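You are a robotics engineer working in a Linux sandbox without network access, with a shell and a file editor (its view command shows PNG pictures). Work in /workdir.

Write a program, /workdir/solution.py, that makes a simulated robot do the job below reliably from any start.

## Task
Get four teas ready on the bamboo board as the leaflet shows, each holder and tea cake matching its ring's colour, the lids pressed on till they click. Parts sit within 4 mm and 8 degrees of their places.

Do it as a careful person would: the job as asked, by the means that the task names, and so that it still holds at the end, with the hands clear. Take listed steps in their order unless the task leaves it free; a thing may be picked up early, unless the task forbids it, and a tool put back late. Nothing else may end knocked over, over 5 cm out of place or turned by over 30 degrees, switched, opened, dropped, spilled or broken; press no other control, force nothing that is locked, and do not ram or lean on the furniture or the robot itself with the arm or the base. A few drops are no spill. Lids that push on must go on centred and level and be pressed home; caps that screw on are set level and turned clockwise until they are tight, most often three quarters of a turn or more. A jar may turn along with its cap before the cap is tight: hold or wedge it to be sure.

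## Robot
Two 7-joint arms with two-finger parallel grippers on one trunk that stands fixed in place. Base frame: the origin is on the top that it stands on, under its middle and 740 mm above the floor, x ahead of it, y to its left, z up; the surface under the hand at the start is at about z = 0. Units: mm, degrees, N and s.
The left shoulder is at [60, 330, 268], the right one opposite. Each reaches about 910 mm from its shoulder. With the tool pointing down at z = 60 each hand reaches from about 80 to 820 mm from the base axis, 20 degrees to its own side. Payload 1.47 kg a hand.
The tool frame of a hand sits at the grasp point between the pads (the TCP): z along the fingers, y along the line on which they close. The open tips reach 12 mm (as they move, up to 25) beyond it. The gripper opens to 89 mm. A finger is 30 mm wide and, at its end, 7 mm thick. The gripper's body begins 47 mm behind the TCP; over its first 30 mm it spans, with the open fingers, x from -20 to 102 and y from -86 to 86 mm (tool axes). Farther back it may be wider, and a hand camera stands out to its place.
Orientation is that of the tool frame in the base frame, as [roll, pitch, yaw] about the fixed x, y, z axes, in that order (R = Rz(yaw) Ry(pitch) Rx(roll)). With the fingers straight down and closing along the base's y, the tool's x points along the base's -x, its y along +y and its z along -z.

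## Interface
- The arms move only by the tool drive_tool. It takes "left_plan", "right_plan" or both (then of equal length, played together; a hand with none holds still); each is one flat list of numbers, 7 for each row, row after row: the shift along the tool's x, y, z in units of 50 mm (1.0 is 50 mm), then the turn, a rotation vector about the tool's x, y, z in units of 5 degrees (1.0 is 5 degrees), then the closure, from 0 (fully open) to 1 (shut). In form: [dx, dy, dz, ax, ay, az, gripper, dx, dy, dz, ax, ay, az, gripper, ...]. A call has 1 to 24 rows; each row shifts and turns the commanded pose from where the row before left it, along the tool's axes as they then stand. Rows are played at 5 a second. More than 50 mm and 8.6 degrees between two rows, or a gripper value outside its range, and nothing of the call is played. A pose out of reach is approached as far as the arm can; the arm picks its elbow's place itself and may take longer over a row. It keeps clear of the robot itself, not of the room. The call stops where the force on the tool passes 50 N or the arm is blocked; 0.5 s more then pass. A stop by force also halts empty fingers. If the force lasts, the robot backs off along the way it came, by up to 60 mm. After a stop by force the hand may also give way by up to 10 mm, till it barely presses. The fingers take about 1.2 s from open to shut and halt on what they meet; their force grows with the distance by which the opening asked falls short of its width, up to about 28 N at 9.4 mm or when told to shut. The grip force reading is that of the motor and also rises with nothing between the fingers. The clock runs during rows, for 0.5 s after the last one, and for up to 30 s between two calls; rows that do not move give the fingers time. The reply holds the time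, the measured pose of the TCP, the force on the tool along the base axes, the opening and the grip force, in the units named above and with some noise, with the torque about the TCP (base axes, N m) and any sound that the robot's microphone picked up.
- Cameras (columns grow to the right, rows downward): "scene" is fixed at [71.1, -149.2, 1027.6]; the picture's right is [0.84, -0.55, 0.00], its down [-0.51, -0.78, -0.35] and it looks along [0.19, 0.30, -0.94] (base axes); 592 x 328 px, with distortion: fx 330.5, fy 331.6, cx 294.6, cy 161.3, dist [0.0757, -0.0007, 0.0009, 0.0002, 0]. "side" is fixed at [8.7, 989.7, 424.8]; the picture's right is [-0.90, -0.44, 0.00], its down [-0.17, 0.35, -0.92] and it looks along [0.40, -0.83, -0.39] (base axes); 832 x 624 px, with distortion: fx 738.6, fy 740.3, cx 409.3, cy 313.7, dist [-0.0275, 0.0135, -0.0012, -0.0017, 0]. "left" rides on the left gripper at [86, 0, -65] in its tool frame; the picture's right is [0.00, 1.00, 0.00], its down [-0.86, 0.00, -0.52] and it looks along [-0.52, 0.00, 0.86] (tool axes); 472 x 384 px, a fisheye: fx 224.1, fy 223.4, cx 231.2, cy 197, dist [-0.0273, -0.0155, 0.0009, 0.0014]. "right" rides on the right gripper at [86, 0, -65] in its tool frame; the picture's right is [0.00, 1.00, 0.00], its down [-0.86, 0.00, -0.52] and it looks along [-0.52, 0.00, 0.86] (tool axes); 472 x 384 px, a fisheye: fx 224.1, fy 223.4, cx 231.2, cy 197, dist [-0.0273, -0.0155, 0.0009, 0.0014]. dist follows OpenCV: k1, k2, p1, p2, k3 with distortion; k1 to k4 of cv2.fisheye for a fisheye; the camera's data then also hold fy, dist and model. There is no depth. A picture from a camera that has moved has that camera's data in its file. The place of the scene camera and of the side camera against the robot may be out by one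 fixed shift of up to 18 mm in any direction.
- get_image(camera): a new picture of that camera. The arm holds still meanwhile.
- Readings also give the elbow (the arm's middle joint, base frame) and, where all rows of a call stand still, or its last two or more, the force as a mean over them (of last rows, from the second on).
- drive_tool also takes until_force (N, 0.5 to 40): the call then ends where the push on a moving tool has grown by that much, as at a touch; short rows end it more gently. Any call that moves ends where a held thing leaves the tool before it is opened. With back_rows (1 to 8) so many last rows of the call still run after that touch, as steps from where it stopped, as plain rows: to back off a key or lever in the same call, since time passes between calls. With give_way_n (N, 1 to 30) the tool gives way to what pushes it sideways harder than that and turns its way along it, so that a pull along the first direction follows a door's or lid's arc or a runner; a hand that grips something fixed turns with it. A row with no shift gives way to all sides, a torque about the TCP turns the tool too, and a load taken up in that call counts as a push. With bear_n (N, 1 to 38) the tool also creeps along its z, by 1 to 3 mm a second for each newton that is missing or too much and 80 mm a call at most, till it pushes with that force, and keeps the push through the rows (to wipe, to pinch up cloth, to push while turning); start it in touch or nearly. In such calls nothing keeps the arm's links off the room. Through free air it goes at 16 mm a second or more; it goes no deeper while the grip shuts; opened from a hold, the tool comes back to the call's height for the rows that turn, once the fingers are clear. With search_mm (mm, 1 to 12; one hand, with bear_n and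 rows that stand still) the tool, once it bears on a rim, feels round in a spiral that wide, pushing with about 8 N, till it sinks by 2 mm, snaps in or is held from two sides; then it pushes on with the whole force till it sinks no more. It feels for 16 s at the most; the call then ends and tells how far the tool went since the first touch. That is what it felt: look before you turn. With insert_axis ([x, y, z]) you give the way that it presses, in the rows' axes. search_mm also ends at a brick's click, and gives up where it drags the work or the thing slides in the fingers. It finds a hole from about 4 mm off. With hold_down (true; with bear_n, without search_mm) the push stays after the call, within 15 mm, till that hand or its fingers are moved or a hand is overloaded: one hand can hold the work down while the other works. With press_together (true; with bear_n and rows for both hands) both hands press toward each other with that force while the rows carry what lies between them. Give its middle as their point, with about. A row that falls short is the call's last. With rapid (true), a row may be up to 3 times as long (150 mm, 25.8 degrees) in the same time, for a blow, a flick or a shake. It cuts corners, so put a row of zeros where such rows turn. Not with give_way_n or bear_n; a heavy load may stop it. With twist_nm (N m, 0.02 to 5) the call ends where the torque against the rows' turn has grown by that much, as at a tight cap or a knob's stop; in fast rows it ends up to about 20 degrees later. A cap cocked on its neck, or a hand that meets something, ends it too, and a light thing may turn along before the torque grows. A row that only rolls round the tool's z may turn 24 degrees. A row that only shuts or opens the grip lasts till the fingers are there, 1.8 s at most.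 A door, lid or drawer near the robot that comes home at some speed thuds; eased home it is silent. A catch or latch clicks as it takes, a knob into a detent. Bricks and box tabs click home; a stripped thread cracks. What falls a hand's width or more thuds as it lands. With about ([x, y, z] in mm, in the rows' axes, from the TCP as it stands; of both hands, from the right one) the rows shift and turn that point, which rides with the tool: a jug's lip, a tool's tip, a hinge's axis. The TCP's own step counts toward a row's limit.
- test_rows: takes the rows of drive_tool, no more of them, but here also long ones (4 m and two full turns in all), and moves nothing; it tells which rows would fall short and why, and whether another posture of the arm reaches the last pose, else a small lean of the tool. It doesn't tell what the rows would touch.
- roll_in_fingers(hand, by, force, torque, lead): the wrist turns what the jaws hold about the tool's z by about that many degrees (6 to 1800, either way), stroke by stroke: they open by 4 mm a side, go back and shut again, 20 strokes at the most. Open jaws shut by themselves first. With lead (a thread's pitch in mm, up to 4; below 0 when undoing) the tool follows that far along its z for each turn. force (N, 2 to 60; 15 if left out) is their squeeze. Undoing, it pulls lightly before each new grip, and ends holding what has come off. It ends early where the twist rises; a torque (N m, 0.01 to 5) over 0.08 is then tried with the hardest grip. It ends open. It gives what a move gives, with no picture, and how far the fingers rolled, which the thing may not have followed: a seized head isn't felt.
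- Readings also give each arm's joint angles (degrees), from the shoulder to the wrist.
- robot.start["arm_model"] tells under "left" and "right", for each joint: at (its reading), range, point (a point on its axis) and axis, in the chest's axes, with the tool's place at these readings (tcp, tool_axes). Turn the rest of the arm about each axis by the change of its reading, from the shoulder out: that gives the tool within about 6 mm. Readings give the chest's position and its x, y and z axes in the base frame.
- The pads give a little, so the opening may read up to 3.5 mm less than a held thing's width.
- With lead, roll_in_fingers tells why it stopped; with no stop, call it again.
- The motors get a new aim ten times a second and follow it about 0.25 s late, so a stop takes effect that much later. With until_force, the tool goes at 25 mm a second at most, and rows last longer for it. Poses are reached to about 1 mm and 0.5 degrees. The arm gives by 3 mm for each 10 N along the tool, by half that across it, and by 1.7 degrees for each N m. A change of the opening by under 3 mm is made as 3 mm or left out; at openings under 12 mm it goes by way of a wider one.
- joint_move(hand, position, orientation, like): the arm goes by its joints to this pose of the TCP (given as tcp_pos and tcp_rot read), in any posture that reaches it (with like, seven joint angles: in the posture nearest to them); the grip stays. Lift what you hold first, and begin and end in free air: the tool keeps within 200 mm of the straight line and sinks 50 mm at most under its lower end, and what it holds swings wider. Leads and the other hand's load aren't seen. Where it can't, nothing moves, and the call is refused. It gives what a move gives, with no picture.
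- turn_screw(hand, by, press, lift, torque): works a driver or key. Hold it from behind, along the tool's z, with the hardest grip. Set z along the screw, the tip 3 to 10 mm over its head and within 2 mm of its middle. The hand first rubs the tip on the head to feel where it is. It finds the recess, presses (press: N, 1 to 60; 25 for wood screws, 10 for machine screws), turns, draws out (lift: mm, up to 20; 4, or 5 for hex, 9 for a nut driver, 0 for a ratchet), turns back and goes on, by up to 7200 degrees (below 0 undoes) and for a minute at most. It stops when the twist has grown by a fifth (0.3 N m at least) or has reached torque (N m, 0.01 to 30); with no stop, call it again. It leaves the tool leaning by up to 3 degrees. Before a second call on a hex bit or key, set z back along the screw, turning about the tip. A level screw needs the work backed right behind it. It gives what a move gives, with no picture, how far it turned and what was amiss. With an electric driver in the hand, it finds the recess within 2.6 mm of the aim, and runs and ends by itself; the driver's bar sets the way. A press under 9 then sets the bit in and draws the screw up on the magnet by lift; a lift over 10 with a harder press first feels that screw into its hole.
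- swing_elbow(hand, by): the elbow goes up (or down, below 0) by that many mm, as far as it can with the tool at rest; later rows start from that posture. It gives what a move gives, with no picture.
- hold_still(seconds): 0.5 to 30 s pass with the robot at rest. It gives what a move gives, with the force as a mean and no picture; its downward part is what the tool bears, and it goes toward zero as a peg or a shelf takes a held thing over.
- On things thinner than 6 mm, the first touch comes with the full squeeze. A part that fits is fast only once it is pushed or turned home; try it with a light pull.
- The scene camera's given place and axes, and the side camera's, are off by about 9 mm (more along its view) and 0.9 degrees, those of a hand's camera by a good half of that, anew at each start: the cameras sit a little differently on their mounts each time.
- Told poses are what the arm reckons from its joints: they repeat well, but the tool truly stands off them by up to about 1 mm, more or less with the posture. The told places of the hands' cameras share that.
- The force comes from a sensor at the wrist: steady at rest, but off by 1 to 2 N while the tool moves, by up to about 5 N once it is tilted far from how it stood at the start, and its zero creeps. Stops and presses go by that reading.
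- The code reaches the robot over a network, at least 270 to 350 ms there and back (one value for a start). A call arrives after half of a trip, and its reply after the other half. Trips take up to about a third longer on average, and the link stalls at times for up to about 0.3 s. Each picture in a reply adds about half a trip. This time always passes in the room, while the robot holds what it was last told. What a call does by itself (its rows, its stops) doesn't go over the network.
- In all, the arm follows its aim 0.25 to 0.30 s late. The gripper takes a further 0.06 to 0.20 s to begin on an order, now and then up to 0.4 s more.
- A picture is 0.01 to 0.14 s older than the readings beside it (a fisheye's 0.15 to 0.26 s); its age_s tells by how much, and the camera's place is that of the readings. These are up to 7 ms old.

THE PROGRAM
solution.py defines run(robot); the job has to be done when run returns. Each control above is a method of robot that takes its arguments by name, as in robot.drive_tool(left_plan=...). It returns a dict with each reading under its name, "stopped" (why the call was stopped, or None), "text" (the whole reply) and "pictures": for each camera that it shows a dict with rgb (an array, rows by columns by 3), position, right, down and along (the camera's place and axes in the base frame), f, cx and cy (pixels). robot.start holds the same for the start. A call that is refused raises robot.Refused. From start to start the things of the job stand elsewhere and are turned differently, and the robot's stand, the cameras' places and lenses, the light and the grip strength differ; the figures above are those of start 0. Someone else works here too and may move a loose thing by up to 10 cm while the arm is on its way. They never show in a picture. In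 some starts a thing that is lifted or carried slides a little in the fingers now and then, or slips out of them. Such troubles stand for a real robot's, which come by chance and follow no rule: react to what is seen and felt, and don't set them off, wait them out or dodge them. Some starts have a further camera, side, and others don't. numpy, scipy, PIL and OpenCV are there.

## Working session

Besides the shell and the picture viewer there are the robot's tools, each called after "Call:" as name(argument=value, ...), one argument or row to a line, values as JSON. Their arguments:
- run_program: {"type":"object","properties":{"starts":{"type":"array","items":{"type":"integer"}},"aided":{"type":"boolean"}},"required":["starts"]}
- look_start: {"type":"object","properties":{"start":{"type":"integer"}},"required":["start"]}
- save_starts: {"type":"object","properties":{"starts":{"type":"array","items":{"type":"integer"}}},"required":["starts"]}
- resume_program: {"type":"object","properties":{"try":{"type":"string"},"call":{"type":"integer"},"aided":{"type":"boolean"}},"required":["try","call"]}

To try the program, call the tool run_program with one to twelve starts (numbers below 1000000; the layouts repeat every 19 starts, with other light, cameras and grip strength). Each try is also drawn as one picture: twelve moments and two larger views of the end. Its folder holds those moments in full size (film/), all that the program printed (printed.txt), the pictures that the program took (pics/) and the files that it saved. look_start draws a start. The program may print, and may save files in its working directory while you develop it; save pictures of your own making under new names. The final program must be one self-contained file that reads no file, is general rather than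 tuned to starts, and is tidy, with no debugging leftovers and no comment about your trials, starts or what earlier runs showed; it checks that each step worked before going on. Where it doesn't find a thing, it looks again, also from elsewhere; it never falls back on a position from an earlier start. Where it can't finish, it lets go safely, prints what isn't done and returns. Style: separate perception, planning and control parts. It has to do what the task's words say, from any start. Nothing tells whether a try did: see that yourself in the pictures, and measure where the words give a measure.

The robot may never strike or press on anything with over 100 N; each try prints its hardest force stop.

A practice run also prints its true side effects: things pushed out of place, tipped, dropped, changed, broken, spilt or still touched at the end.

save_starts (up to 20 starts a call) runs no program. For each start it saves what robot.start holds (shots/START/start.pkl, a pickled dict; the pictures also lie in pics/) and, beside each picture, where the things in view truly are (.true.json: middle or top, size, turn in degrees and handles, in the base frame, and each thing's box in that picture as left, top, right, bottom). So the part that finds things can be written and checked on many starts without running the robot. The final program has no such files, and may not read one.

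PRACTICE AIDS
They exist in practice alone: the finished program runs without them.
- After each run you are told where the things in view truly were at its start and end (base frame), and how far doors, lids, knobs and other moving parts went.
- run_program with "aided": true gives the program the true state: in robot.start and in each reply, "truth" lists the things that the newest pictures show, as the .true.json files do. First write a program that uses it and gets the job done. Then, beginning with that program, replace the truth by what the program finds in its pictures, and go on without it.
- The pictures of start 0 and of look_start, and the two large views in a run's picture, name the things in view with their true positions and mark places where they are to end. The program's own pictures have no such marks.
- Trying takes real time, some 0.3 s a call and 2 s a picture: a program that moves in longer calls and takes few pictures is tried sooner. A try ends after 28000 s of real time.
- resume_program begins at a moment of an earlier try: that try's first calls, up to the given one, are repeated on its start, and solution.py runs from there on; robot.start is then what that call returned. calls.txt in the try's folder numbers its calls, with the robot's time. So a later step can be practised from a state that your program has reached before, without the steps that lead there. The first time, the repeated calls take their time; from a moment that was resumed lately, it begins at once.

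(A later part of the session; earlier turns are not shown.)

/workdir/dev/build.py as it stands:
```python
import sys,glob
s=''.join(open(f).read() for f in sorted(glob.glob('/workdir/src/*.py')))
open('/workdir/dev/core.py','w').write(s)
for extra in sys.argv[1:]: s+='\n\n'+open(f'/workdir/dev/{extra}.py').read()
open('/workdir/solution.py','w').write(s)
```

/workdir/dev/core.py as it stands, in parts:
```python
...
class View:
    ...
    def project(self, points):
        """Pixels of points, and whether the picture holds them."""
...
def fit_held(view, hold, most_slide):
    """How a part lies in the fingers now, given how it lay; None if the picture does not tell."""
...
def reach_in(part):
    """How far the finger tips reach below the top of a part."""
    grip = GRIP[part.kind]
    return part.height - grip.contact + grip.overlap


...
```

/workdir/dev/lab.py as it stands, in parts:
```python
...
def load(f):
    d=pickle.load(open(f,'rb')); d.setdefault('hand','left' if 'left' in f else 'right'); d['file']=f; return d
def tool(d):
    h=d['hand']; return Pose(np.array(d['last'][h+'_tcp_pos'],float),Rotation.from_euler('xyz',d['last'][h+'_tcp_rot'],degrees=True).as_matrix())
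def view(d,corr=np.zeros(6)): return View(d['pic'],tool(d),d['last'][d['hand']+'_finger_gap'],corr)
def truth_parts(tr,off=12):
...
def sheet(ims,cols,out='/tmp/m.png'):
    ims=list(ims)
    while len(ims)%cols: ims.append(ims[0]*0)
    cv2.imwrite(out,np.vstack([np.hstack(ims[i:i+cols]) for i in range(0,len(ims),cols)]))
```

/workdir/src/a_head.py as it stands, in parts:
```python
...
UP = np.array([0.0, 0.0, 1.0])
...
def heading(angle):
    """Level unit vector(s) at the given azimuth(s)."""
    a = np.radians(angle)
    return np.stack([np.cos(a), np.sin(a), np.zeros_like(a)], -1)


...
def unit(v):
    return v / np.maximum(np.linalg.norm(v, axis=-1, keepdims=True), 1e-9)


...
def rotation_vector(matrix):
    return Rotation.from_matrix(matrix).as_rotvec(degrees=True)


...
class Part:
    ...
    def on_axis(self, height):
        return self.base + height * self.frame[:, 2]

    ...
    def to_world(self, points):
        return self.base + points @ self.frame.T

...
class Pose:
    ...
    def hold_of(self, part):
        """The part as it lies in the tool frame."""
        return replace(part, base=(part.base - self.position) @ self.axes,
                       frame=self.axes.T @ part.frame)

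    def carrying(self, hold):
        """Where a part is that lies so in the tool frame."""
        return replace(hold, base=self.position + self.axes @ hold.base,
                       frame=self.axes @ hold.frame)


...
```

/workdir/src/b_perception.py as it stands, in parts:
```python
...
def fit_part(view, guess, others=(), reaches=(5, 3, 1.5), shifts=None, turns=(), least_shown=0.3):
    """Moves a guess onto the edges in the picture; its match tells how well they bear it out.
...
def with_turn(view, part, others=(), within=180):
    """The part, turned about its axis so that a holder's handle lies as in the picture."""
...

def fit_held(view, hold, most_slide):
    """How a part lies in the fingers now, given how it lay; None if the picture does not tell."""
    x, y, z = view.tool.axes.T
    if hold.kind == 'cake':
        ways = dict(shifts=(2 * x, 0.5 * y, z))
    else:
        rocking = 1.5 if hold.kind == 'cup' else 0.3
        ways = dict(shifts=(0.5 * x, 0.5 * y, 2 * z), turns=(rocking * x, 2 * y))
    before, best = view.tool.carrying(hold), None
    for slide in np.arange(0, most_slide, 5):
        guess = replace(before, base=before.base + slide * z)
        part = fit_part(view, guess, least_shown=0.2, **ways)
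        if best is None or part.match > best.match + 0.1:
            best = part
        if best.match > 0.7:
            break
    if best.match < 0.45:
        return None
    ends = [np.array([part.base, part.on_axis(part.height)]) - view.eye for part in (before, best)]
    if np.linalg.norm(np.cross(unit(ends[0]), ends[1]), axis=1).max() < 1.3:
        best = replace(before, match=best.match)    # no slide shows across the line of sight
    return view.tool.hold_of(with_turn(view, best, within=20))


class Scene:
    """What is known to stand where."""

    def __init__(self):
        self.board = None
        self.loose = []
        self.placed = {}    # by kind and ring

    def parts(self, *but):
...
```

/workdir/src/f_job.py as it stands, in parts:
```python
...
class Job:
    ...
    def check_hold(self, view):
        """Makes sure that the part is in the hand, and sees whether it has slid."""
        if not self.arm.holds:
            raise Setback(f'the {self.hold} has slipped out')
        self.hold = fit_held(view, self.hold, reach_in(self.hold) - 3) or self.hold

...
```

View /tmp/m.png

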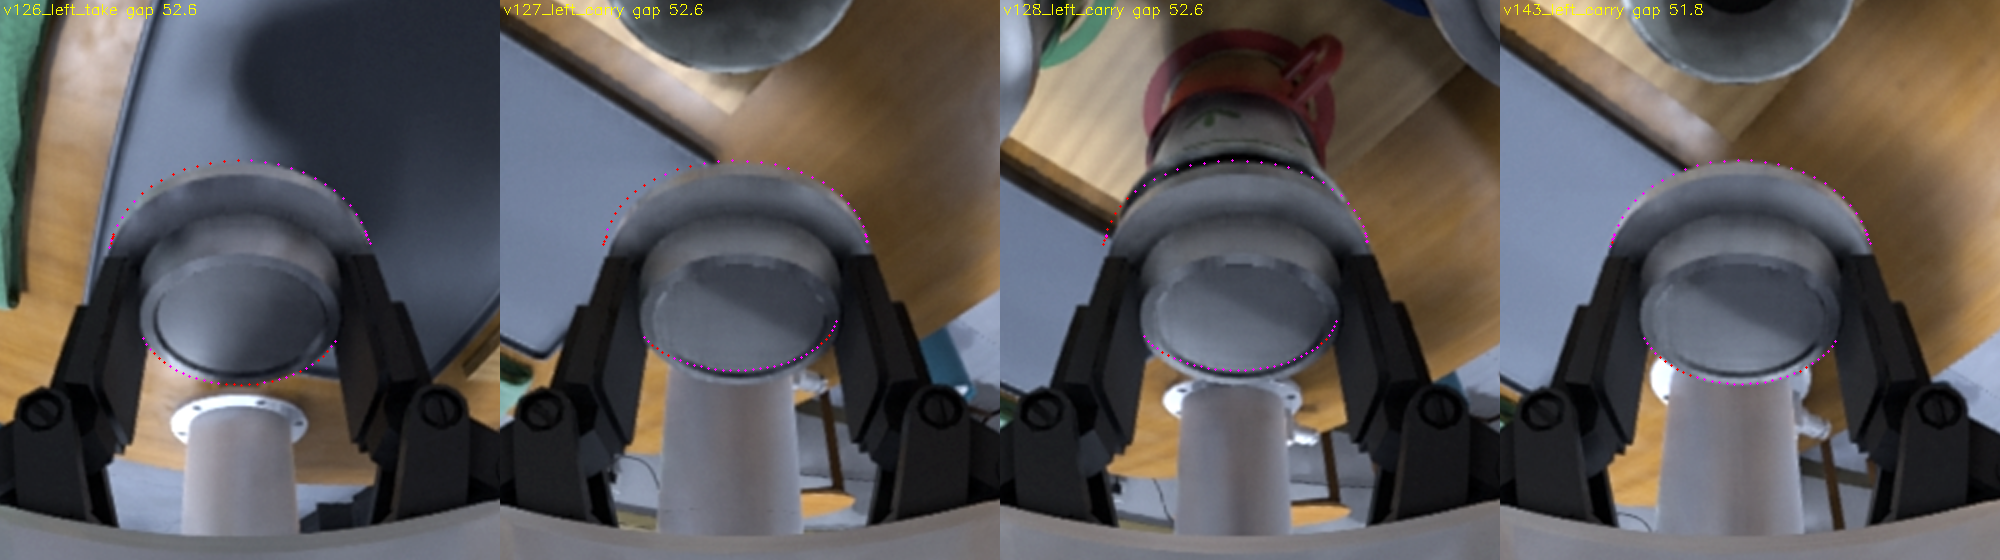

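```bash
cd /workdir && for f in runs/02[345]*/log.txt; do grep -n -B4 -A3 "SLID" $f | grep -v "lid \[" | grep -B4 -A3 "SLID.*\(guest\|cake\|holder\)" | sed "s|^|${f:5:12} |" | cut -c1-200; done | head -120
```

```text
025_start29/ 147-      drive right 4  [334.6, -6.5, 151.3] F [0.5, -0.2, -0.4] gap 60.0 13.5 t 258.9  
025_start29/ 148-      drive right 16 {'until_force': 4} [334.3, -6.0, 72.4] F [0.4, -0.1, -0.4] gap 60.0 13.2 t 262.9  
025_start29/ 149-      drive right 3  [334.4, -5.9, 72.8] F [0.4, -0.1, -0.4] gap 60.0 13.6 t 264.4  
025_start29/ 150-      drive right 4  [334.8, -6.7, 71.5] F [0.4, -0.2, -0.4] gap 60.0 13.6 t 266.1  
025_start29/ 151:      SLID yellow cup holder [ 1.2 -2.2  0.6] tilt 0 at [334.0, -19.0, 47.0] t 266.1
025_start29/ 152-      drive right 4  [335.9, -6.1, 71.3] F [0.3, -0.1, -0.5] gap 60.0 13.5 t 267.8  
025_start29/ 153-      pic 32 [335.9, -6.1, 71.3] [ 0.3 -0.3  0.3]
025_start29/ 154-    hold [-0.5  0.  44.9] yellow holder [335.7  -6.6  26.4] turn -89 tilt 0.3 match 0.76 err [0.8 0.4 0.4] tilt 1 dturn 1.1
025_start29/ --
025_start29/ 380-      pic 72 [377.4, 347.6, 149.2] [ 0.3 -0.7 -0.4]
025_start29/ 381-    hold [-3.2  0.2 31. ] red cake [374.3 347.2 118.2] turn 0 tilt 0.0 match 0.95 err [-1.7  0.2 -2. ] tilt 0
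025_start29/ 382-carry t=558.9
025_start29/ 383-      drive left 15  [181.6, 158.5, 150.0] F [0.6, 0.3, -0.9] gap 26.5 18.5 t 563.4  
025_start29/ 384:      SLID red tea cake [-0.1 -0.8  3.9] tilt 0 at [181.0, 160.0, 129.0] t 563.4
025_start29/ 385-      pic 73 [181.6, 158.5, 150.0] [ 0.8 -0.4 -0.3]
025_start29/ 386-    hold [-4.2  0.2 33.7] red cake [178.6 161.5 116.3] turn -50 tilt 0.2 match 0.97 err [-2.4  1.5 -2.9] tilt 0
025_start29/ 387-    board True [280.9  47.2  18. ] -89.3
025_start30/ 95-      pic 23 [199.3, 481.1, 149.2] [ 1.  -0.4 -0.6]
025_start30/ 96-    hold [ 0.1  0.  43.7] blue holder [199.5 481.1 105.5] turn 1 tilt 0.1 match 0.82 err [-0.5 -0.7  0.5] tilt 0 dturn -0.0
025_start30/ 97-carry t=179.0
025_start30/ 98-      drive left 20  [242.0, 33.2, 151.9] F [0.0, -0.1, 0.7] gap 53.6 0.1 t 183.8 stopped in row 18 (left hand): the held thing left the tool; the commanded pose is now the measured on
025_start30/ 99:      SLID blue cup holder [-64.4 -30.1  89.9] tilt 0 at [250.0, 91.0, 39.0] t 183.8
025_start30/ 100-   SETBACK in carry the left arm stopped: stopped in row 18 (left hand): the held thing left the tool; the commanded pose is now the measured one
025_start30/ 101-recover t=183.8
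025_start30/ 102-      drive left 3  [242.0, 33.4, 151.8] F [0.0, -0.1, 0.4] gap 53.6 0.0 t 185.2  
025_start30/ --
025_start30/ 210-    hold [ 6.8 -0.  46.1] red holder [244.1 145.7 103.8] turn -91 tilt 0.4 match 0.61 err [ 0.  -0.4  0.8] tilt 0 dturn -0.8
025_start30/ 211-    board True [295.1  89.9  18. ] -90.0
025_start30/ 212-      drive right 4  [243.7, 146.9, 150.3] F [0.2, 0.1, 0.3] gap 59.6 16.1 t 322.5  
025_start30/ 213-      drive right 16 {'until_force': 4} [243.5, 146.9, 106.2] F [0.7, 0.5, 0.5] gap 59.6 15.2 t 325.6 stopped in row 11 (right hand): the force on the tool changed by as much as was a
025_start30/ 214:      SLID red cup holder [-1.4  0.3 -0.8] tilt 3 at [244.0, 133.0, 81.0] t 325.6
025_start30/ 215-   SETBACK in carry something is in the way of the red holder
025_start30/ 216-recover t=325.6
025_start30/ 217-      drive right 3  [243.1, 146.8, 106.5] F [0.4, 0.4, 0.2] gap 59.6 15.0 t 327.1  
025_start30/ --
025_start30/ 241-      pic 46 [243.4, 146.3, 150.1] [ 0.3 -0.2  0. ]
025_start30/ 242-    hold [ 1.3 -0.2 47.4] red holder [243.  141.5 102.9] turn -89 tilt 3.7 match 0.64 err [-0.7 -1.1 -1.1] tilt 4 dturn -0.5
025_start30/ 243-    board True [295.1  90.3  18. ] -90.0
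025_start30/ 244-      drive right 4  [243.8, 146.3, 149.8] F [0.4, 0.2, 0.1] gap 59.6 15.7 t 364.6  
025_start30/ 245:      SLID red cup holder [-2.4  0.  -0.7] tilt 0 at [244.0, 133.0, 124.0] t 364.6
025_start30/ 246-      drive right 16 {'until_force': 4} [243.1, 146.6, 106.2] F [0.5, 0.4, 0.1] gap 59.6 15.5 t 367.7 stopped in row 11 (right hand): the force on the tool changed by as much as was a
025_start30/ 247:      SLID red cup holder [-0.4 -0.2 -0.6] tilt 3 at [243.0, 133.0, 81.0] t 367.7
025_start30/ 248-   SETBACK in carry something is in the way of the red holder
025_start30/ 249-recover t=367.7
025_start30/ 250-      drive right 3  [244.1, 146.7, 106.1] F [0.3, 0.0, 0.2] gap 59.6 15.2 t 369.2  
025_start30/ --
025_start30/ 257-  put_back t=379.9
025_start30/ 258-      drive right 24  [247.9, -242.1, 156.8] F [0.5, 0.4, 0.2] gap 59.6 15.2 t 386.4  
025_start30/ 259-      drive right 6  [220.3, -273.7, 147.2] F [0.7, 0.3, 0.2] gap 59.6 15.9 t 388.4  
025_start30/ 260-      drive right 21 {'until_force': 3} [219.9, -273.5, 51.4] F [0.5, 0.2, 0.1] gap 59.2 15.4 t 394.3 stopped in row 21 (right hand): the force on the tool changed by as much as was a
025_start30/ 261:      SLID red cup holder [ 1.5 -0.3  0. ] tilt 0 at [223.0, -285.0, 26.0] t 394.3
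025_start30/ 262-      drive right 3  [219.9, -273.4, 51.5] F [0.6, 0.2, 0.2] gap 78.4 0.0 t 396.2  
025_start30/ 263-  inspect t=400.3
025_start30/ 264-      seen_in_place holder green t=410.2
025_start30/ --
025_start30/ 371-      pic 67 [427.0, -103.5, 181.5] [-0.   0.4 -0.1]
025_start30/ 372-    hold [-0.2 15.5 80.7] white cup [ 442.1 -130.   105.2] turn 0 tilt 0.4 match 0.80 err [-0.2 -0.   0.1] tilt 1
025_start30/ 373-carry t=546.9
025_start30/ 374-      drive right 9  [301.7, 15.8, 180.9] F [0.7, 0.1, 0.2] gap 5.5 27.2 t 550.2  
025_start30/ 375:      SLID white guest cup [ 1.1  0.  -5.1] tilt 0 at [327.0, 1.0, 146.0] t 550.2
025_start30/ 376-      pic 68 [301.7, 15.8, 180.9] [0.4 0.1 0.2]
025_start30/ 377-    hold [-0.4 16.3 77.2] white cup [327.1  -0.  107.9] turn 30 tilt 0.5 match 0.89 err [ 0.2 -1.3 -1.2] tilt 0
025_start30/ 378-    board True [295.2  90.   18. ] -90.0
025_start32/ 256-      pic 51 [448.0, -299.2, 182.8] [-0.  -0.4 -0.1]
025_start32/ 257-    hold [-0.  15.8 81.9] white cup [ 448.2 -330.4  105.5] turn 0 tilt 0.1 match 0.66 err [ 0.2 -0.4  0.4] tilt 1
025_start32/ 258-carry t=395.4
025_start32/ 259-      drive right 18  [182.7, -46.0, 181.5] F [-0.1, -0.1, 0.1] gap 5.6 27.1 t 400.5  
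025_start32/ 260:      SLID white guest cup [ 0.4  0.8 -7.2] tilt 0 at [211.0, -56.0, 148.0] t 400.5
025_start32/ 261-      pic 52 [182.7, -46.0, 181.5] [ 0.  -0.4 -0.1]
025_start32/ 262-    hold [-1.  16.9 75.8] white cup [211.5 -57.4 110.3] turn 70 tilt 0.3 match 0.89 err [ 0.4 -1.2 -0.8] tilt 0
025_start32/ 263-    board True [279.6  37.   18. ] -91.7
025_start34/ 98-      pic 23 [218.1, 290.3, 150.6] [ 0.9 -0.3 -0.2]
025_start34/ 99-    hold [ 6.1  0.  46.4] blue holder [216.2 290.  103.8] turn -0 tilt 0.1 match 0.62 err [-0.8  0.  -0.2] tilt 0 dturn -0.4
025_start34/ 100-carry t=179.9
025_start34/ 101-      drive left 18  [243.6, -17.3, 150.2] F [0.4, -0.3, -0.3] gap 58.7 13.3 t 185.1  
025_start34/ 102:      SLID blue cup holder [ 0.2 -1.  -2.6] tilt 5 at [245.0, -28.0, 126.0] t 185.1
025_start34/ 103-      pic 24 [243.6, -17.3, 150.2] [ 1.1 -0.1 -0.7]
025_start34/ 104-    hold [ 5.8 -2.  43.9] blue holder [245.1 -15.1 105.9] turn -91 tilt 1.7 match 0.54 err [-0.2  0.3  0.9] tilt 5 dturn -0.5
025_start34/ 105-    board True [295.3  40.1  18. ] -90.2
025_start34/ --
025_start34/ 113-set_down t=196.8
025_start34/ 114-      drive left 5 {'until_force': 4} [241.4, -15.7, 55.7] F [0.4, -0.2, -0.7] gap 58.7 13.4 t 199.4  
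025_start34/ 115-      drive left 7 {'until_force': 3} [241.5, -16.1, 54.6] F [0.2, -0.3, 0.3] gap 58.7 12.7 t 201.0 stopped in row 4 (left hand): the force on the tool changed by as much as was asked
025_start34/ 116-      drive left 3  [241.5, -16.1, 54.6] F [0.1, -0.3, 0.1] gap 78.1 0.1 t 202.8  
025_start34/ 117:      SLID blue cup holder [0.5 1.2 1.7] tilt 0 at [242.0, -28.0, 29.0] t 202.8
025_start34/ 118-  seen_in_place holder blue t=204.9
025_start34/ 119-      pic 26 [243.3, -16.2, 149.6] [ 1.2  0.1 -0.5]
025_start34/ 120-    board True [295.3  40.   18. ] -90.2
025_start36/ 108-    hold [-13.4  -0.   46.5] blue holder [216.6 -72.2  26. ] turn -92 tilt 0.1 match 0.79 err [-1.  -0.2 -0. ] tilt 0 dturn 0.9
025_start36/ 109-set_down t=199.2
025_start36/ 110-      drive left 5 {'until_force': 4} [214.9, -69.5, 60.7] F [-0.2, 0.4, -0.4] gap 59.5 12.6 t 201.7  
025_start36/ 111-      drive left 7 {'until_force': 3} [214.4, -69.4, 57.0] F [-0.6, 0.3, 0.7] gap 59.3 11.8 t 203.7 stopped in row 6 (left hand): the force on the tool changed by as much as was asked
025_start36/ 112:      SLID blue cup holder [-0.5 -2.3 -0.4] tilt 3 at [217.0, -83.0, 30.0] t 203.7
025_start36/ 113-      drive left 3  [214.4, -69.4, 56.9] F [-0.3, 0.2, -0.2] gap 78.5 0.0 t 205.6  
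025_start36/ 114:      SLID blue cup holder [-0.3 -0.   0.8] tilt 0 at [217.0, -83.0, 29.0] t 205.6
025_start36/ 115-  seen_in_place holder blue t=207.9
025_start36/ 116-      pic 26 [216.0, -71.6, 149.9] [-0.9 -0.8 -0.8]
025_start36/ 117-    board True [270.  -18.2  18. ] -92.3
025_start40/ 178-    close red holder [ 227.3 -329.1    4. ] turn -74 tilt 0.0 match 0.69 err [-0.6 -0.6 -0. ] tilt 0 dturn 1.2
025_start40/ 179-      drive right 3  [227.7, -327.2, 49.9] F [0.0, 0.0, 1.0] gap 58.7 15.0 t 318.6  
025_start40/ 180-      drive right 5  [227.5, -327.2, 65.0] F [-0.3, 0.2, 0.0] gap 58.7 15.2 t 320.5  
025_start40/ 181-      drive right 7  [227.1, -327.6, 149.6] F [-0.1, 0.3, 0.0] gap 58.7 14.6 t 322.9  
025_start40/ 182:      SLID red cup holder [ 0.6  1.2 -1.5] tilt 3 at [231.0, -339.0, 126.0] t 322.9
025_start40/ 183-      pic 38 [227.1, -327.6, 149.6] [ 0.5  0.8 -1.2]
025_start40/ 184-    hold [ 6.4 -0.  45. ] red holder [ 226.4 -328.9  104.2] turn -77 tilt 0.0 match 0.66 err [-1.7 -1.6 -0.8] tilt 3 dturn -0.6
025_start40/ 185-carry t=322.9
025_start40/ --
025_start40/ 196-set_down t=340.3
025_start40/ 197-      drive right 5 {'until_force': 4} [242.7, 98.2, 56.8] F [0.0, -0.2, 0.2] gap 58.7 15.3 t 343.0  
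025_start40/ 198-      drive right 7 {'until_force': 3} [242.8, 98.6, 53.8] F [0.0, 0.1, 0.7] gap 58.7 14.7 t 344.8 stopped in row 5 (right hand): the force on the tool changed by as much as was asked
025_start40/ 199-      drive right 3  [242.7, 98.5, 53.8] F [0.0, -0.2, 0.3] gap 77.5 0.0 t 346.9  
025_start40/ 200:      SLID red cup holder [-0.1 -0.6  1.5] tilt 0 at [243.0, 86.0, 29.0] t 346.9
025_start40/ 201-  seen_in_place holder red t=349.0
025_start40/ 202-      pic 41 [243.0, 95.3, 150.4] [ 0.3  0.8 -1. ]
025_start40/ 203-    board True [295.   39.5  18. ] -90.0
```

```bash
cd /workdir && cat > dev/t26.py <<'E'
# crops of held lids, in the picture, with candidate circles
from lab import *
F=[f for f in sorted(glob.glob('runs/025*/v*_take.pkl')+glob.glob('runs/025*/v*_carry.pkl'))]
import random; random.seed(int(sys.argv[1])); random.shuffle(F); ims=[]
for f in F:
    d=load(f)
    if not d['hold'] or d['hold']['kind']!='lid': continue
    v=view(d,d['corr']); P=v.tool.carrying(Part(**d['hold']))
    s=3
    im=cv2.resize(np.clip(d['pic']['rgb'][:,:,::-1]*1.3,0,255).astype(np.uint8),None,fx=s,fy=s,interpolation=cv2.INTER_CUBIC)
    if len(sys.argv)>2:
      for z,r in ((18.5,25),(18.5,22),(5.4,36),(0,36)):
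        for u,w in (v.project(P.to_world(r*heading(np.arange(0,360,15.))+z*UP))[0]+.5)*s-.5: cv2.circle(im,(int(round(u)),int(round(w))),1,(255,0,255),-1)
    u,w=(v.project(P.on_axis(12))[0]*s).astype(int)
    im=im[w-220:w+180,u-230:u+230].copy(); cv2.putText(im,f[9:22],(3,14),0,.5,(0,255,255),1); ims.append(im)
    if len(ims)==12: break
sheet(ims,4)
E
python3 dev/t26.py 1 x
```

```text
(no output)
```

View /tmp/m.png

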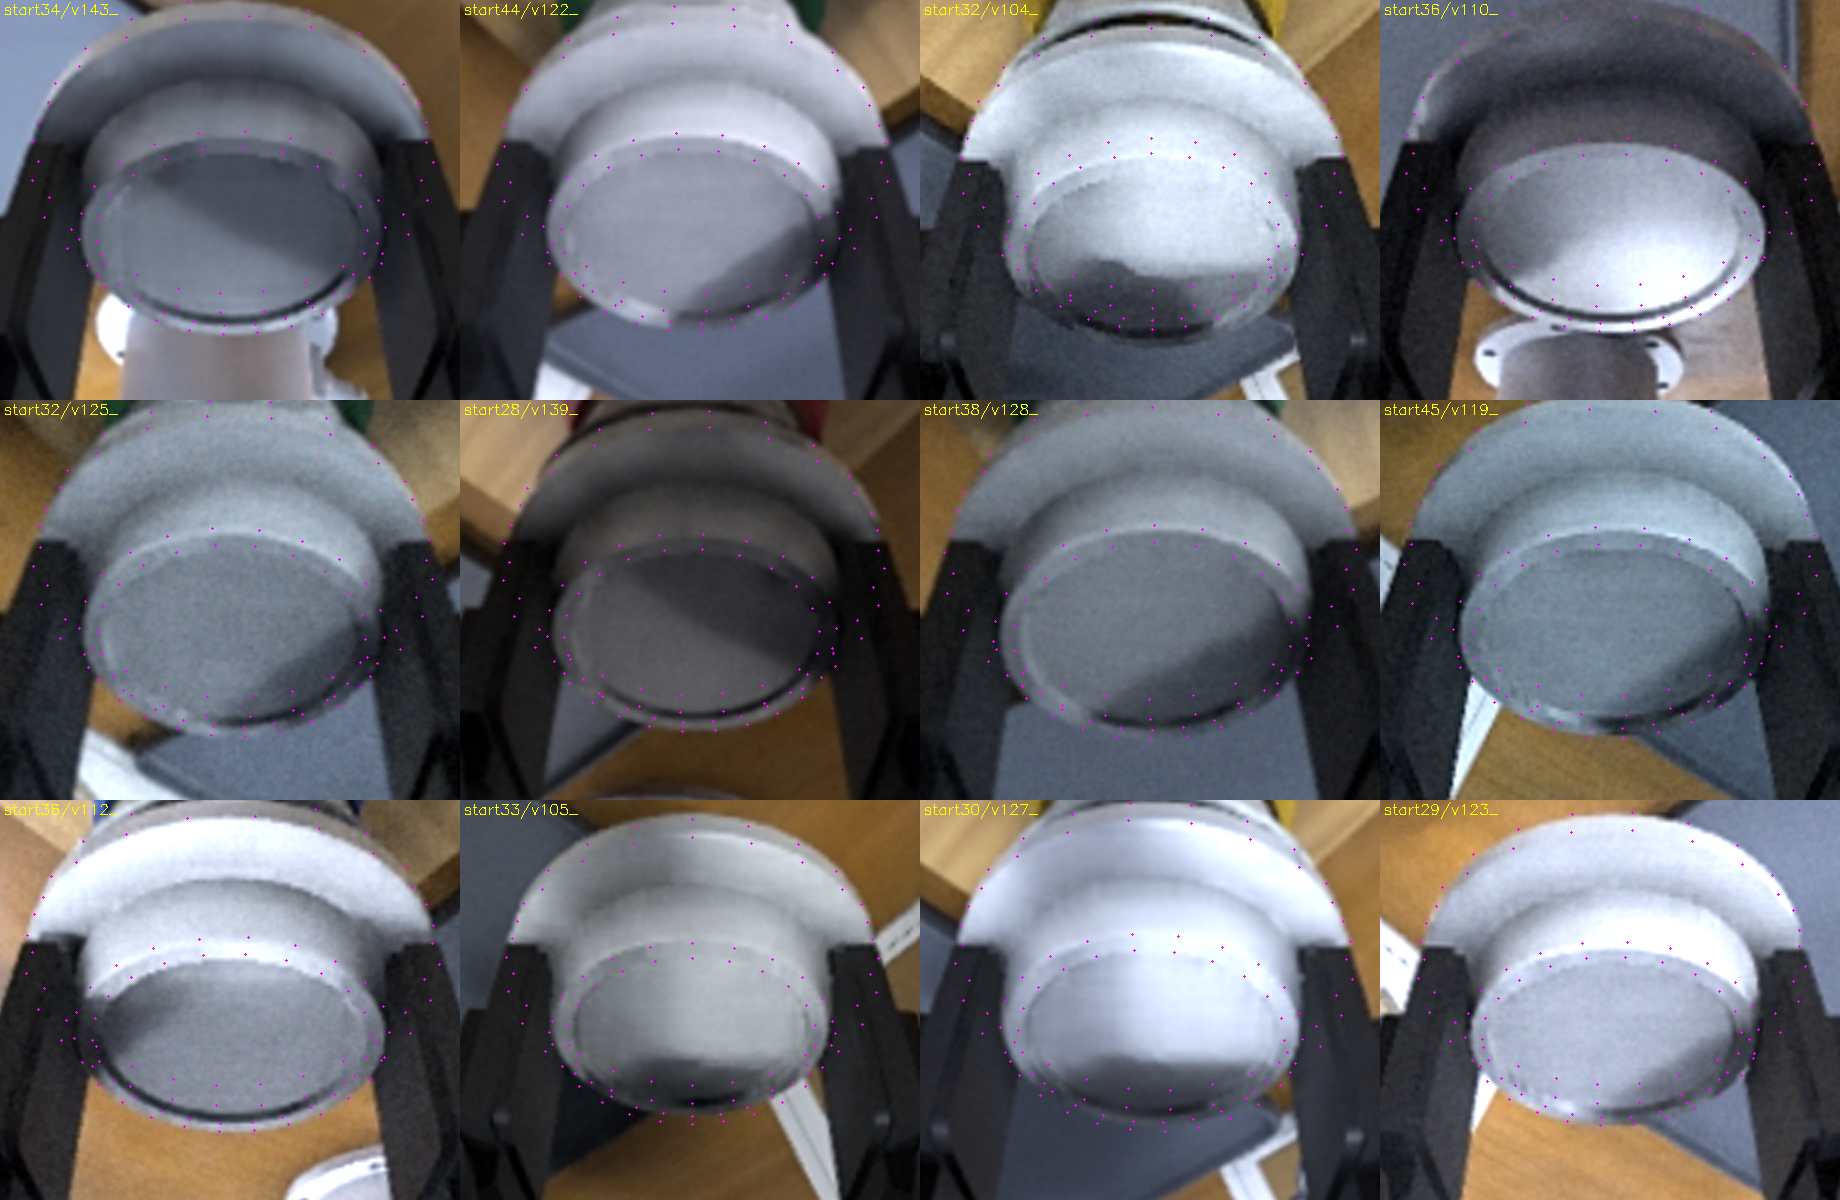

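```bash
cd /workdir && nproc && cat > dev/t27.py <<'E'
# in-hand fit with simulated slides: t27.py kind [variant]
from lab import *
from multiprocessing import Pool
import importlib
kind=sys.argv[1]
def cases():
    for run in sorted(glob.glob('runs/025*')+glob.glob('runs/023*')):
        ref=None
        for f in sorted(glob.glob(run+'/v*.pkl')):
            if not (f.endswith('take.pkl') or f.endswith('carry.pkl')): continue
            d=load(f)
            if not d['hold'] or d['hold']['kind']!=kind: continue
            if f.endswith('take.pkl'): ref=d['hold']
            yield f,ref
def one(c):
    f,ref=c; d=load(f); v=view(d,d['corr']); H=Part(**ref); W=v.tool.carrying(H)
    T=[t for t in truth_parts(d['truth']) if t.kind==kind and t.colour==H.colour]
    if not T: return None
    t=min(T,key=lambda t:np.linalg.norm(t.base-W.base))
    if np.linalg.norm(t.on_axis(t.height/2)-W.on_axis(W.height/2))>3 and t.true_tilt<3 or abs(t.true_tilt-W.tilt)>2.5: return None
    out=[]
    for s in SL:
        h=replace(H,base=H.base-s*UP); r=fit_held(v,h,reach_in(h)-3)
        g=r or h
        out.append([*(g.base-H.base),np.linalg.norm(rotation_vector(g.frame@H.frame.T)[:2]),r is None])
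    return f,np.array(out,float)
SL=(0,4,-4,7,-7)
with Pool(8) as p: R=[r for r in p.map(one,list(cases())) if r]
A=np.array([r[1] for r in R]); print(kind,len(A))
for i,s in enumerate(SL):
    a=A[:,i]; print('slide',s,'none',int(a[:,4].sum()),*[f'{n} {np.percentile(abs(a[:,j]),[50,90,97,100]).round(1)}' for j,n in enumerate(('x','y','z','tilt'))])
if len(sys.argv)>2:
  for f,a in R:
    if (abs(a[:,:4])>(1.5,1.5,2.5,2.5)).any(): print(f[5:26],*[x[:4].round(1) for x in a])
E
python3 dev/build.py tap; for k in lid cake cup holder; do python3 dev/t27.py $k; done
```

```text
2
lid 121
slide 0 none 2 x [0.  0.3 1.1 2.2] y [0.  0.2 0.3 1.1] z [0.  2.5 3.8 4.8] tilt [0.  6.  7.3 8.4]
slide 4 none 0 x [0.3 0.8 1.1 1.9] y [0.2 0.4 0.6 1.1] z [0.4 1.5 3.  4.3] tilt [0.9 2.  6.4 8.1]
slide -4 none 3 x [0.2 0.9 1.4 2.1] y [0.1 0.5 0.6 1.2] z [2.  4.  4.  6.8] tilt [0.5 6.6 7.1 8.4]
slide 7 none 1 x [0.4 0.9 1.1 1.3] y [0.2 0.4 0.5 0.7] z [0.6 1.8 3.6 7. ] tilt [1.  2.1 6.6 7.7]
slide -7 none 8 x [0.3 0.9 1.2 1.8] y [0.1 0.4 0.6 1.2] z [4. 7. 7. 7.] tilt [1.9 6.2 6.6 6.9]
cake 140
slide 0 none 0 x [0.  0.  0.  2.1] y [0.  0.  0.  1.1] z [0.  0.  0.  4.1] tilt [0. 0. 0. 0.]
slide 4 none 0 x [1.4 2.5 2.7 3.3] y [0.1 0.4 0.7 1.1] z [1.1 2.3 3.  3.7] tilt [0. 0. 0. 0.]
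slide -4 none 0 x [2.6 4.2 4.6 5. ] y [0.2 0.5 0.6 1. ] z [2.3 3.7 4.1 4.9] tilt [0. 0. 0. 0.]
slide 7 none 0 x [1.  2.4 3.1 3.9] y [0.1 0.4 0.7 1.2] z [0.7 2.2 3.7 4.6] tilt [0. 0. 0. 0.]
slide -7 none 0 x [3.2 4.7 5.3 5.5] y [0.2 0.5 0.6 0.8] z [2.9 4.5 5.  5.9] tilt [0. 0. 0. 0.]
cup 140
slide 0 none 0 x [0.  0.7 1.2 1.5] y [0.  1.2 1.4 1.9] z [0.  1.4 2.  2.9] tilt [0.  1.2 1.6 2. ]
slide 4 none 0 x [0.4 0.8 1.3 1.6] y [0.7 1.2 1.5 1.9] z [0.6 1.7 2.1 2.9] tilt [0.8 1.3 1.6 2. ]
slide -4 none 0 x [0.3 0.8 1.2 1.5] y [0.7 1.2 1.4 1.9] z [0.6 1.6 2.2 2.9] tilt [0.8 1.3 1.6 2. ]
slide 7 none 0 x [0.4 0.9 1.4 1.6] y [0.7 1.3 1.5 2. ] z [0.6 1.7 2.1 3. ] tilt [0.7 1.3 1.6 2. ]
slide -7 none 0 x [0.4 1.1 1.7 3.4] y [0.7 1.2 1.6 5.1] z [0.6 1.6 2.2 3.5] tilt [0.8 1.6 3.7 5.2]
holder 145
slide 0 none 0 x [0. 0. 0. 4.] y [0.  0.  0.  2.4] z [0.  0.  0.  1.9] tilt [0.  0.4 1.6 5.9]
slide 4 none 0 x [0.3 0.8 1.4 3.8] y [0.2 0.5 0.8 2.3] z [0.8 1.2 1.7 2.2] tilt [0.4 1.4 2.2 5.9]
slide -4 none 0 x [0.4 1.  1.6 4. ] y [0.2 0.4 0.6 2.3] z [0.9 1.6 1.8 2.4] tilt [0.4 1.3 2.5 5.9]
slide 7 none 0 x [0.5 2.1 2.8 4. ] y [0.2 0.4 0.8 2.3] z [0.9 1.7 2.1 2.6] tilt [1.  4.2 6.  7. ]
slide -7 none 1 x [0.4 1.1 1.6 3.2] y [0.2 0.4 0.7 1.9] z [1.  1.7 2.3 7. ] tilt [0.4 1.4 2.5 2.9]
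```

```bash
cd /workdir && grep -h SLID runs/0[01]*/log.txt runs/02[0-4]*/log.txt | cut -c1-120 | head; python3 - <<'E'
import re
p='src/b_perception.py'; s=open(p).read()
old=s[s.index("def fit_held("):s.index("class Scene:")]
new='''def fit_held(view, hold):
    """How a part lies in the fingers now, given how it lay; None if the picture does not tell.

    Parts slide mostly along the fingers. The tall ones may also rock between the pads.
    """
    x, y, z = view.tool.axes.T
    turns = {'cup': (1.5 * x, 2 * y), 'holder': (0.3 * x, 1.5 * y)}.get(hold.kind, ())
    before, best = view.tool.carrying(hold), None
    for slide in (0, 4, -4, 8, -8):
        guess = replace(before, base=before.base + slide * z)
        part = fit_part(view, guess, shifts=(0.3 * x, 0.5 * y, 3 * z), turns=turns, least_shown=0.2)
        if best is None or part.match > best.match + 0.1:
            best = part
        if best.match > 0.7:
            break
    if best.match < 0.45:
        return None
    ends = [np.array([part.base, part.on_axis(part.height)]) - view.eye for part in (before, best)]
    if np.linalg.norm(np.cross(unit(ends[0]), ends[1]), axis=1).max() < 1.3:
        best = replace(before, match=best.match)    # no slide shows across the line of sight
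    return view.tool.hold_of(with_turn(view, best, within=20))


'''
open(p,'w').write(s.replace(old,new))
p='src/f_job.py'; s=open(p).read()
s=s.replace("fit_held(view, self.hold, reach_in(self.hold) - 3)","fit_held(view, self.hold)"); open(p,'w').write(s)
E
sed -i 's/fit_held(v,h,reach_in(h)-3)/fit_held(v,h)/; s/Pool(8)/Pool(2)/' dev/t27.py; python3 dev/build.py tap; for k in lid cake cup holder; do python3 dev/t27.py $k; done
```

```text
      SLID yellow cup holder [-2.4 -0.3  0.8] tilt 1 at [310.0, 75.0, 125.0] t 234.2
      SLID white guest cup [ 0.6 -0.5 -2.4] tilt 0 at [310.0, 199.0, 50.0] t 442.7
      SLID red tea cake [-0.7 -0.1 38.4] tilt 1 at [204.0, 197.0, 28.0] t 542.7
      SLID yellow tea cake [-0.4  0.8 37.1] tilt 1 at [309.0, 88.0, 28.0] t 618.2
      SLID blue tea cake [-0.7 -0.4 39.7] tilt 1 at [206.0, 85.0, 28.0] t 751.8
      SLID green tea cake [ 0.6  0.  40.1] tilt 1 at [310.0, 200.0, 28.0] t 800.3
      SLID white cup lid [ 0.4 -0.3  0.5] tilt 4 at [311.0, 86.0, 107.0] t 862.9
      SLID white cup lid [-0.1 -0.1 -0.4] tilt 1 at [311.0, 86.0, 92.0] t 868.5
      SLID white cup lid [  0.2   0.3 100.9] tilt 0 at [311.0, 86.0, 91.0] t 912.7
      SLID white cup lid [ 61.3 401.1 -17.9] tilt 0 at [311.0, 86.0, 91.0] t 917.1
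lid 121
slide 0 none 1 x [0.  0.  0.2 0.3] y [0.  0.1 0.3 0.4] z [0.  2.6 5.  5.7] tilt [0. 0. 0. 0.]
slide 4 none 1 x [0.2 0.5 0.5 0.6] y [0.2 0.5 0.6 0.7] z [0.2 1.  3.1 5.7] tilt [0. 0. 0. 0.]
slide -4 none 1 x [0.2 0.4 0.6 0.6] y [0.2 0.4 0.6 0.7] z [0.2 4.  4.  7.6] tilt [0. 0. 0. 0.]
slide 7 none 1 x [0.2 0.5 0.5 0.6] y [0.2 0.5 0.6 0.7] z [0.2 0.9 2.2 7. ] tilt [0. 0. 0. 0.]
slide -7 none 1 x [0.1 0.4 0.5 0.7] y [0.2 0.5 0.6 0.7] z [0.3 5.1 7.  7. ] tilt [0. 0. 0. 0.]
cake 140
slide 0 none 0 x [0.  0.  0.  0.2] y [0.  0.  0.  1.2] z [0.  0.  0.  2.8] tilt [0. 0. 0. 0.]
slide 4 none 0 x [0.2 0.4 0.4 0.5] y [0.2 0.4 0.7 1.2] z [0.5 1.  1.3 2.8] tilt [0. 0. 0. 0.]
slide -4 none 0 x [0.3 0.4 0.5 0.6] y [0.1 0.4 0.7 1.2] z [0.5 1.  1.3 4. ] tilt [0. 0. 0. 0.]
slide 7 none 0 x [0.2 0.4 0.4 0.5] y [0.1 0.4 0.7 1.2] z [0.4 1.  1.3 2.8] tilt [0. 0. 0. 0.]
slide -7 none 0 x [0.3 0.4 0.5 0.6] y [0.1 0.4 0.7 1.2] z [0.5 1.  1.2 2.8] tilt [0. 0. 0. 0.]
cup 140
slide 0 none 0 x [0.  0.7 1.2 1.5] y [0.  1.2 1.5 1.9] z [0.  1.3 2.1 2.9] tilt [0.  1.2 1.6 2. ]
slide 4 none 0 x [0.3 0.8 1.3 1.6] y [0.7 1.2 1.5 1.9] z [0.6 1.6 2.1 2.9] tilt [0.7 1.2 1.6 2. ]
slide -4 none 0 x [0.3 0.8 1.2 1.5] y [0.7 1.2 1.5 1.9] z [0.6 1.6 2.2 2.9] tilt [0.8 1.2 1.6 2. ]
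slide 7 none 0 x [0.3 0.9 1.3 1.6] y [0.7 1.3 1.5 1.9] z [0.6 1.6 2.1 3. ] tilt [0.7 1.2 1.6 2. ]
slide -7 none 0 x [0.3 0.8 1.2 1.5] y [0.7 1.2 1.5 1.9] z [0.6 1.6 2.1 2.9] tilt [0.8 1.3 1.7 2. ]
holder 145
slide 0 none 0 x [0.  0.  0.  3.6] y [0.  0.  0.  2.4] z [0. 0. 0. 2.] tilt [0.  0.4 1.9 5.8]
slide 4 none 0 x [0.2 0.6 0.8 3. ] y [0.2 0.5 0.8 2.4] z [0.7 1.1 1.4 2. ] tilt [0.4 1.  1.9 4.9]
slide -4 none 0 x [0.2 0.6 1.  3.7] y [0.2 0.5 0.8 2.3] z [0.8 1.2 1.5 1.9] tilt [0.4 1.1 2.3 5.8]
slide 7 none 0 x [0.4 1.8 2.2 3.5] y [0.2 0.5 0.9 2.4] z [0.7 1.4 1.7 3.3] tilt [0.8 3.7 4.3 5.7]
slide -7 none 0 x [0.2 0.6 1.  3.7] y [0.2 0.5 0.8 2.4] z [0.8 1.2 1.6 1.8] tilt [0.4 1.1 2.3 5.8]
```

```bash
cd /workdir && for f in runs/01[6-9]*/log.txt runs/02*/log.txt; do echo "${f:5:12} $(grep -c . $f) moved:$(grep -c MOVED $f) | $(grep -h SETBACK $f | sed 's/ *SETBACK in //' | cut -c1-70 | sort | uniq -c | tr '\n' ';' | tr -s ' ')"; done; grep -H MOVED runs/025*/log.txt | cut -c6-120 | head -50
```

```text
016_start0/l 832 moved:10 | 
016_start12/ 783 moved:4 | 
016_start16/ 760 moved:2 | 
016_start18/ 769 moved:4 | 
016_start2/l 806 moved:5 |  2 take the left arm stopped: stopped in row 2 (left hand): the held thin; 2 take the yellow holder is not where it was;
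016_start3/l 1138 moved:0 |  9 approach a cup is not to be seen; 1 carry the right arm stopped: stopped in row 11 (right hand): the held ;
016_start5/l 857 moved:52 |  5 approach a cup is not to be seen; 2 carry the place for the red cake is not where it was; 1 check_placed the cup at the green ring is not in place; 1 drop_cake the cake does not leave the fingers; 1 inspect the cup at the green ring is not in place; 1 recover the cup at the green ring is not in place; 1 set_down the cake does not leave the fingers; 1 take the left arm fell short;
016_start7/l 747 moved:2 | 
017_start2/l 57 moved:0 | 
017_start21/ 48 moved:0 | 
017_start24/ 72 moved:0 | 
017_start5/l 50 moved:0 | 
018_start12/ 13 moved:0 | 
018_start16/ 13 moved:0 | 
018_start2/l 13 moved:0 | 
018_start21/ 13 moved:0 | 
018_start24/ 13 moved:0 | 
018_start3/l 13 moved:0 | 
018_start5/l 13 moved:0 | 
018_start7/l 13 moved:0 | 
019_start20/ 928 moved:5 |  1 descend the blue holder is not where it was; 3 set_down the blue holder does not go in; 1 take the blue holder is not where it was;
019_start23/ 822 moved:12 |  1 descend the red holder is not where it was; 1 take the red holder is not where it was;
019_start25/ 827 moved:1 | 
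019_start27/ 792 moved:4 | 
019_start3/l 809 moved:6 | 
019_start5/l 816 moved:6 |  1 descend the white cup is not where it was; 1 take the white cup is not where it was;
023_start17/ 42 moved:0 | 
023_start18/ 42 moved:0 | 
023_start23/ 42 moved:0 | 
023_start4/l 42 moved:0 | 
023_start5/l 42 moved:0 | 
023_start8/l 42 moved:0 | 
024_start27/ 64 moved:0 | 
025_start28/ 893 moved:11 |  1 approach no hand can take the blue holder; 1 descend the yellow holder is not where it was; 1 plan no hand can take the blue holder; 1 take the yellow holder is not where it was;
025_start29/ 853 moved:4 | 
025_start30/ 1003 moved:6 |  3 carry something is in the way of the red holder; 1 carry the left arm stopped: stopped in row 18 (left hand): the held th;
025_start32/ 852 moved:8 | 
025_start33/ 859 moved:11 |  1 descend the green holder is not where it was; 1 take the green holder is not where it was;
025_start34/ 1045 moved:5 |  4 press_home the lid does not click; 4 set_down the lid does not click;
025_start36/ 789 moved:2 | 
025_start38/ 845 moved:5 |  1 descend the right arm fell short; 1 set_down the white lid does not go in; 1 take the right arm fell short;
025_start39/ 798 moved:5 |  1 descend the green cake is not where it was; 1 take the green cake is not where it was;
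025_start40/ 794 moved:5 | 
025_start44/ 813 moved:8 | 
025_start45/ 821 moved:6 | 
025_start28/log.txt:      MOVED yellow cup holder [ 230. -235.   25.] tilt 0 by 54
025_start28/log.txt:      MOVED white guest cup [234.  96.  49.] tilt 0 by 4
025_start28/log.txt:      MOVED red tea cake [234.  95.  27.] tilt 0 by 7
025_start28/log.txt:      MOVED white guest cup [229. -17.  49.] tilt 0 by 3
025_start28/log.txt:      MOVED yellow tea cake [334. -20.  31.] tilt 0 by 3
025_start28/log.txt:      MOVED white cup lid [336. -21.  94.] tilt 0 by 4
025_start28/log.txt:      MOVED blue tea cake [229. -21.  30.] tilt 0 by 4
025_start28/log.txt:      MOVED white guest cup [230. -21.  51.] tilt 0 by 3
025_start28/log.txt:      MOVED green tea cake [336.  92.  31.] tilt 0 by 4
025_start28/log.txt:      MOVED white cup lid [335.  93.  94.] tilt 0 by 3
025_start28/log.txt:      MOVED red tea cake [230.  93.  27.] tilt 0 by 3
025_start29/log.txt:      MOVED red tea cake [225. 103.  27.] tilt 0 by 5
025_start29/log.txt:      MOVED yellow tea cake [335.  -9.  29.] tilt 3 by 3
025_start29/log.txt:      MOVED white guest cup [336.  -9.  49.] tilt 0 by 3
025_start29/log.txt:      MOVED red tea cake [227. 103.  30.] tilt 0 by 3
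025_start30/log.txt:      MOVED red cup holder [ 223. -283.   25.] tilt 0 by 3
025_start30/log.txt:      MOVED white guest cup [344. 148.  49.] tilt 0 by 3
025_start30/log.txt:      MOVED green tea cake [346. 147.  27.] tilt 0 by 4
025_start30/log.txt:      MOVED white guest cup [347.  33.  51.] tilt 0 by 4
025_start30/log.txt:      MOVED yellow tea cake [345.  33.  30.] tilt 0 by 4
025_start30/log.txt:      MOVED red cup holder [241. 133.  29.] tilt 0 by 4
025_start32/log.txt:      MOVED red tea cake [229.  91.  27.] tilt 0 by 7
025_start32/log.txt:      MOVED red tea cake [229.  95.  27.] tilt 0 by 4
025_start32/log.txt:      MOVED white guest cup [331. -23.  49.] tilt 0 by 3
025_start32/log.txt:      MOVED white cup lid [331. -22.  94.] tilt 0 by 3
025_start32/log.txt:      MOVED blue tea cake [226. -20.  31.] tilt 0 by 4
025_start32/log.txt:      MOVED white guest cup [226. -20.  52.] tilt 0 by 4
025_start32/log.txt:      MOVED green cup holder [334.  79.  29.] tilt 0 by 3
025_start32/log.txt:      MOVED red tea cake [228.  95.  30.] tilt 0 by 3
025_start33/log.txt:      MOVED green cup holder [233. 277.  25.] tilt 0 by 57
025_start33/log.txt:      MOVED white guest cup [241.  93.  49.] tilt 0 by 4
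025_start33/log.txt:      MOVED red tea cake [240.  93.  27.] tilt 0 by 4
025_start33/log.txt:      MOVED yellow tea cake [346. -16.  31.] tilt 0 by 3
025_start33/log.txt:      MOVED blue tea cake [243. -17.  30.] tilt 0 by 4
025_start33/log.txt:      MOVED white guest cup [242. -18.  52.] tilt 0 by 4
025_start33/log.txt:      MOVED white guest cup [243. -18.  49.] tilt 0 by 3
025_start33/log.txt:      MOVED green tea cake [347.  97.  30.] tilt 0 by 4
025_start33/log.txt:      MOVED white cup lid [347.  97.  93.] tilt 0 by 4
025_start33/log.txt:      MOVED red tea cake [240.  97.  28.] tilt 0 by 3
025_start33/log.txt:      MOVED red tea cake [241.  96.  31.] tilt 0 by 3
025_start34/log.txt:      MOVED white guest cup [243. -17.  52.] tilt 0 by 4
025_start34/log.txt:      MOVED green cup holder [348.  83.  29.] tilt 0 by 3
025_start34/log.txt:      MOVED white guest cup [241.  99.  49.] tilt 0 by 3
025_start34/log.txt:      MOVED red tea cake [240.  99.  28.] tilt 0 by 3
025_start34/log.txt:      MOVED white cup lid [243.  97.  91.] tilt 0 by 5
025_start36/log.txt:      MOVED white cup lid [320. -76.  91.] tilt 0 by 4
025_start36/log.txt:      MOVED white guest cup [320. -77.  49.] tilt 0 by 3
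025_start38/log.txt:      MOVED white guest cup [210. 195.  49.] tilt 0 by 3
025_start38/log.txt:      MOVED red tea cake [210. 194.  27.] tilt 0 by 6
025_start38/log.txt:      MOVED white guest cup [312. 194.  49.] tilt 0 by 4
```

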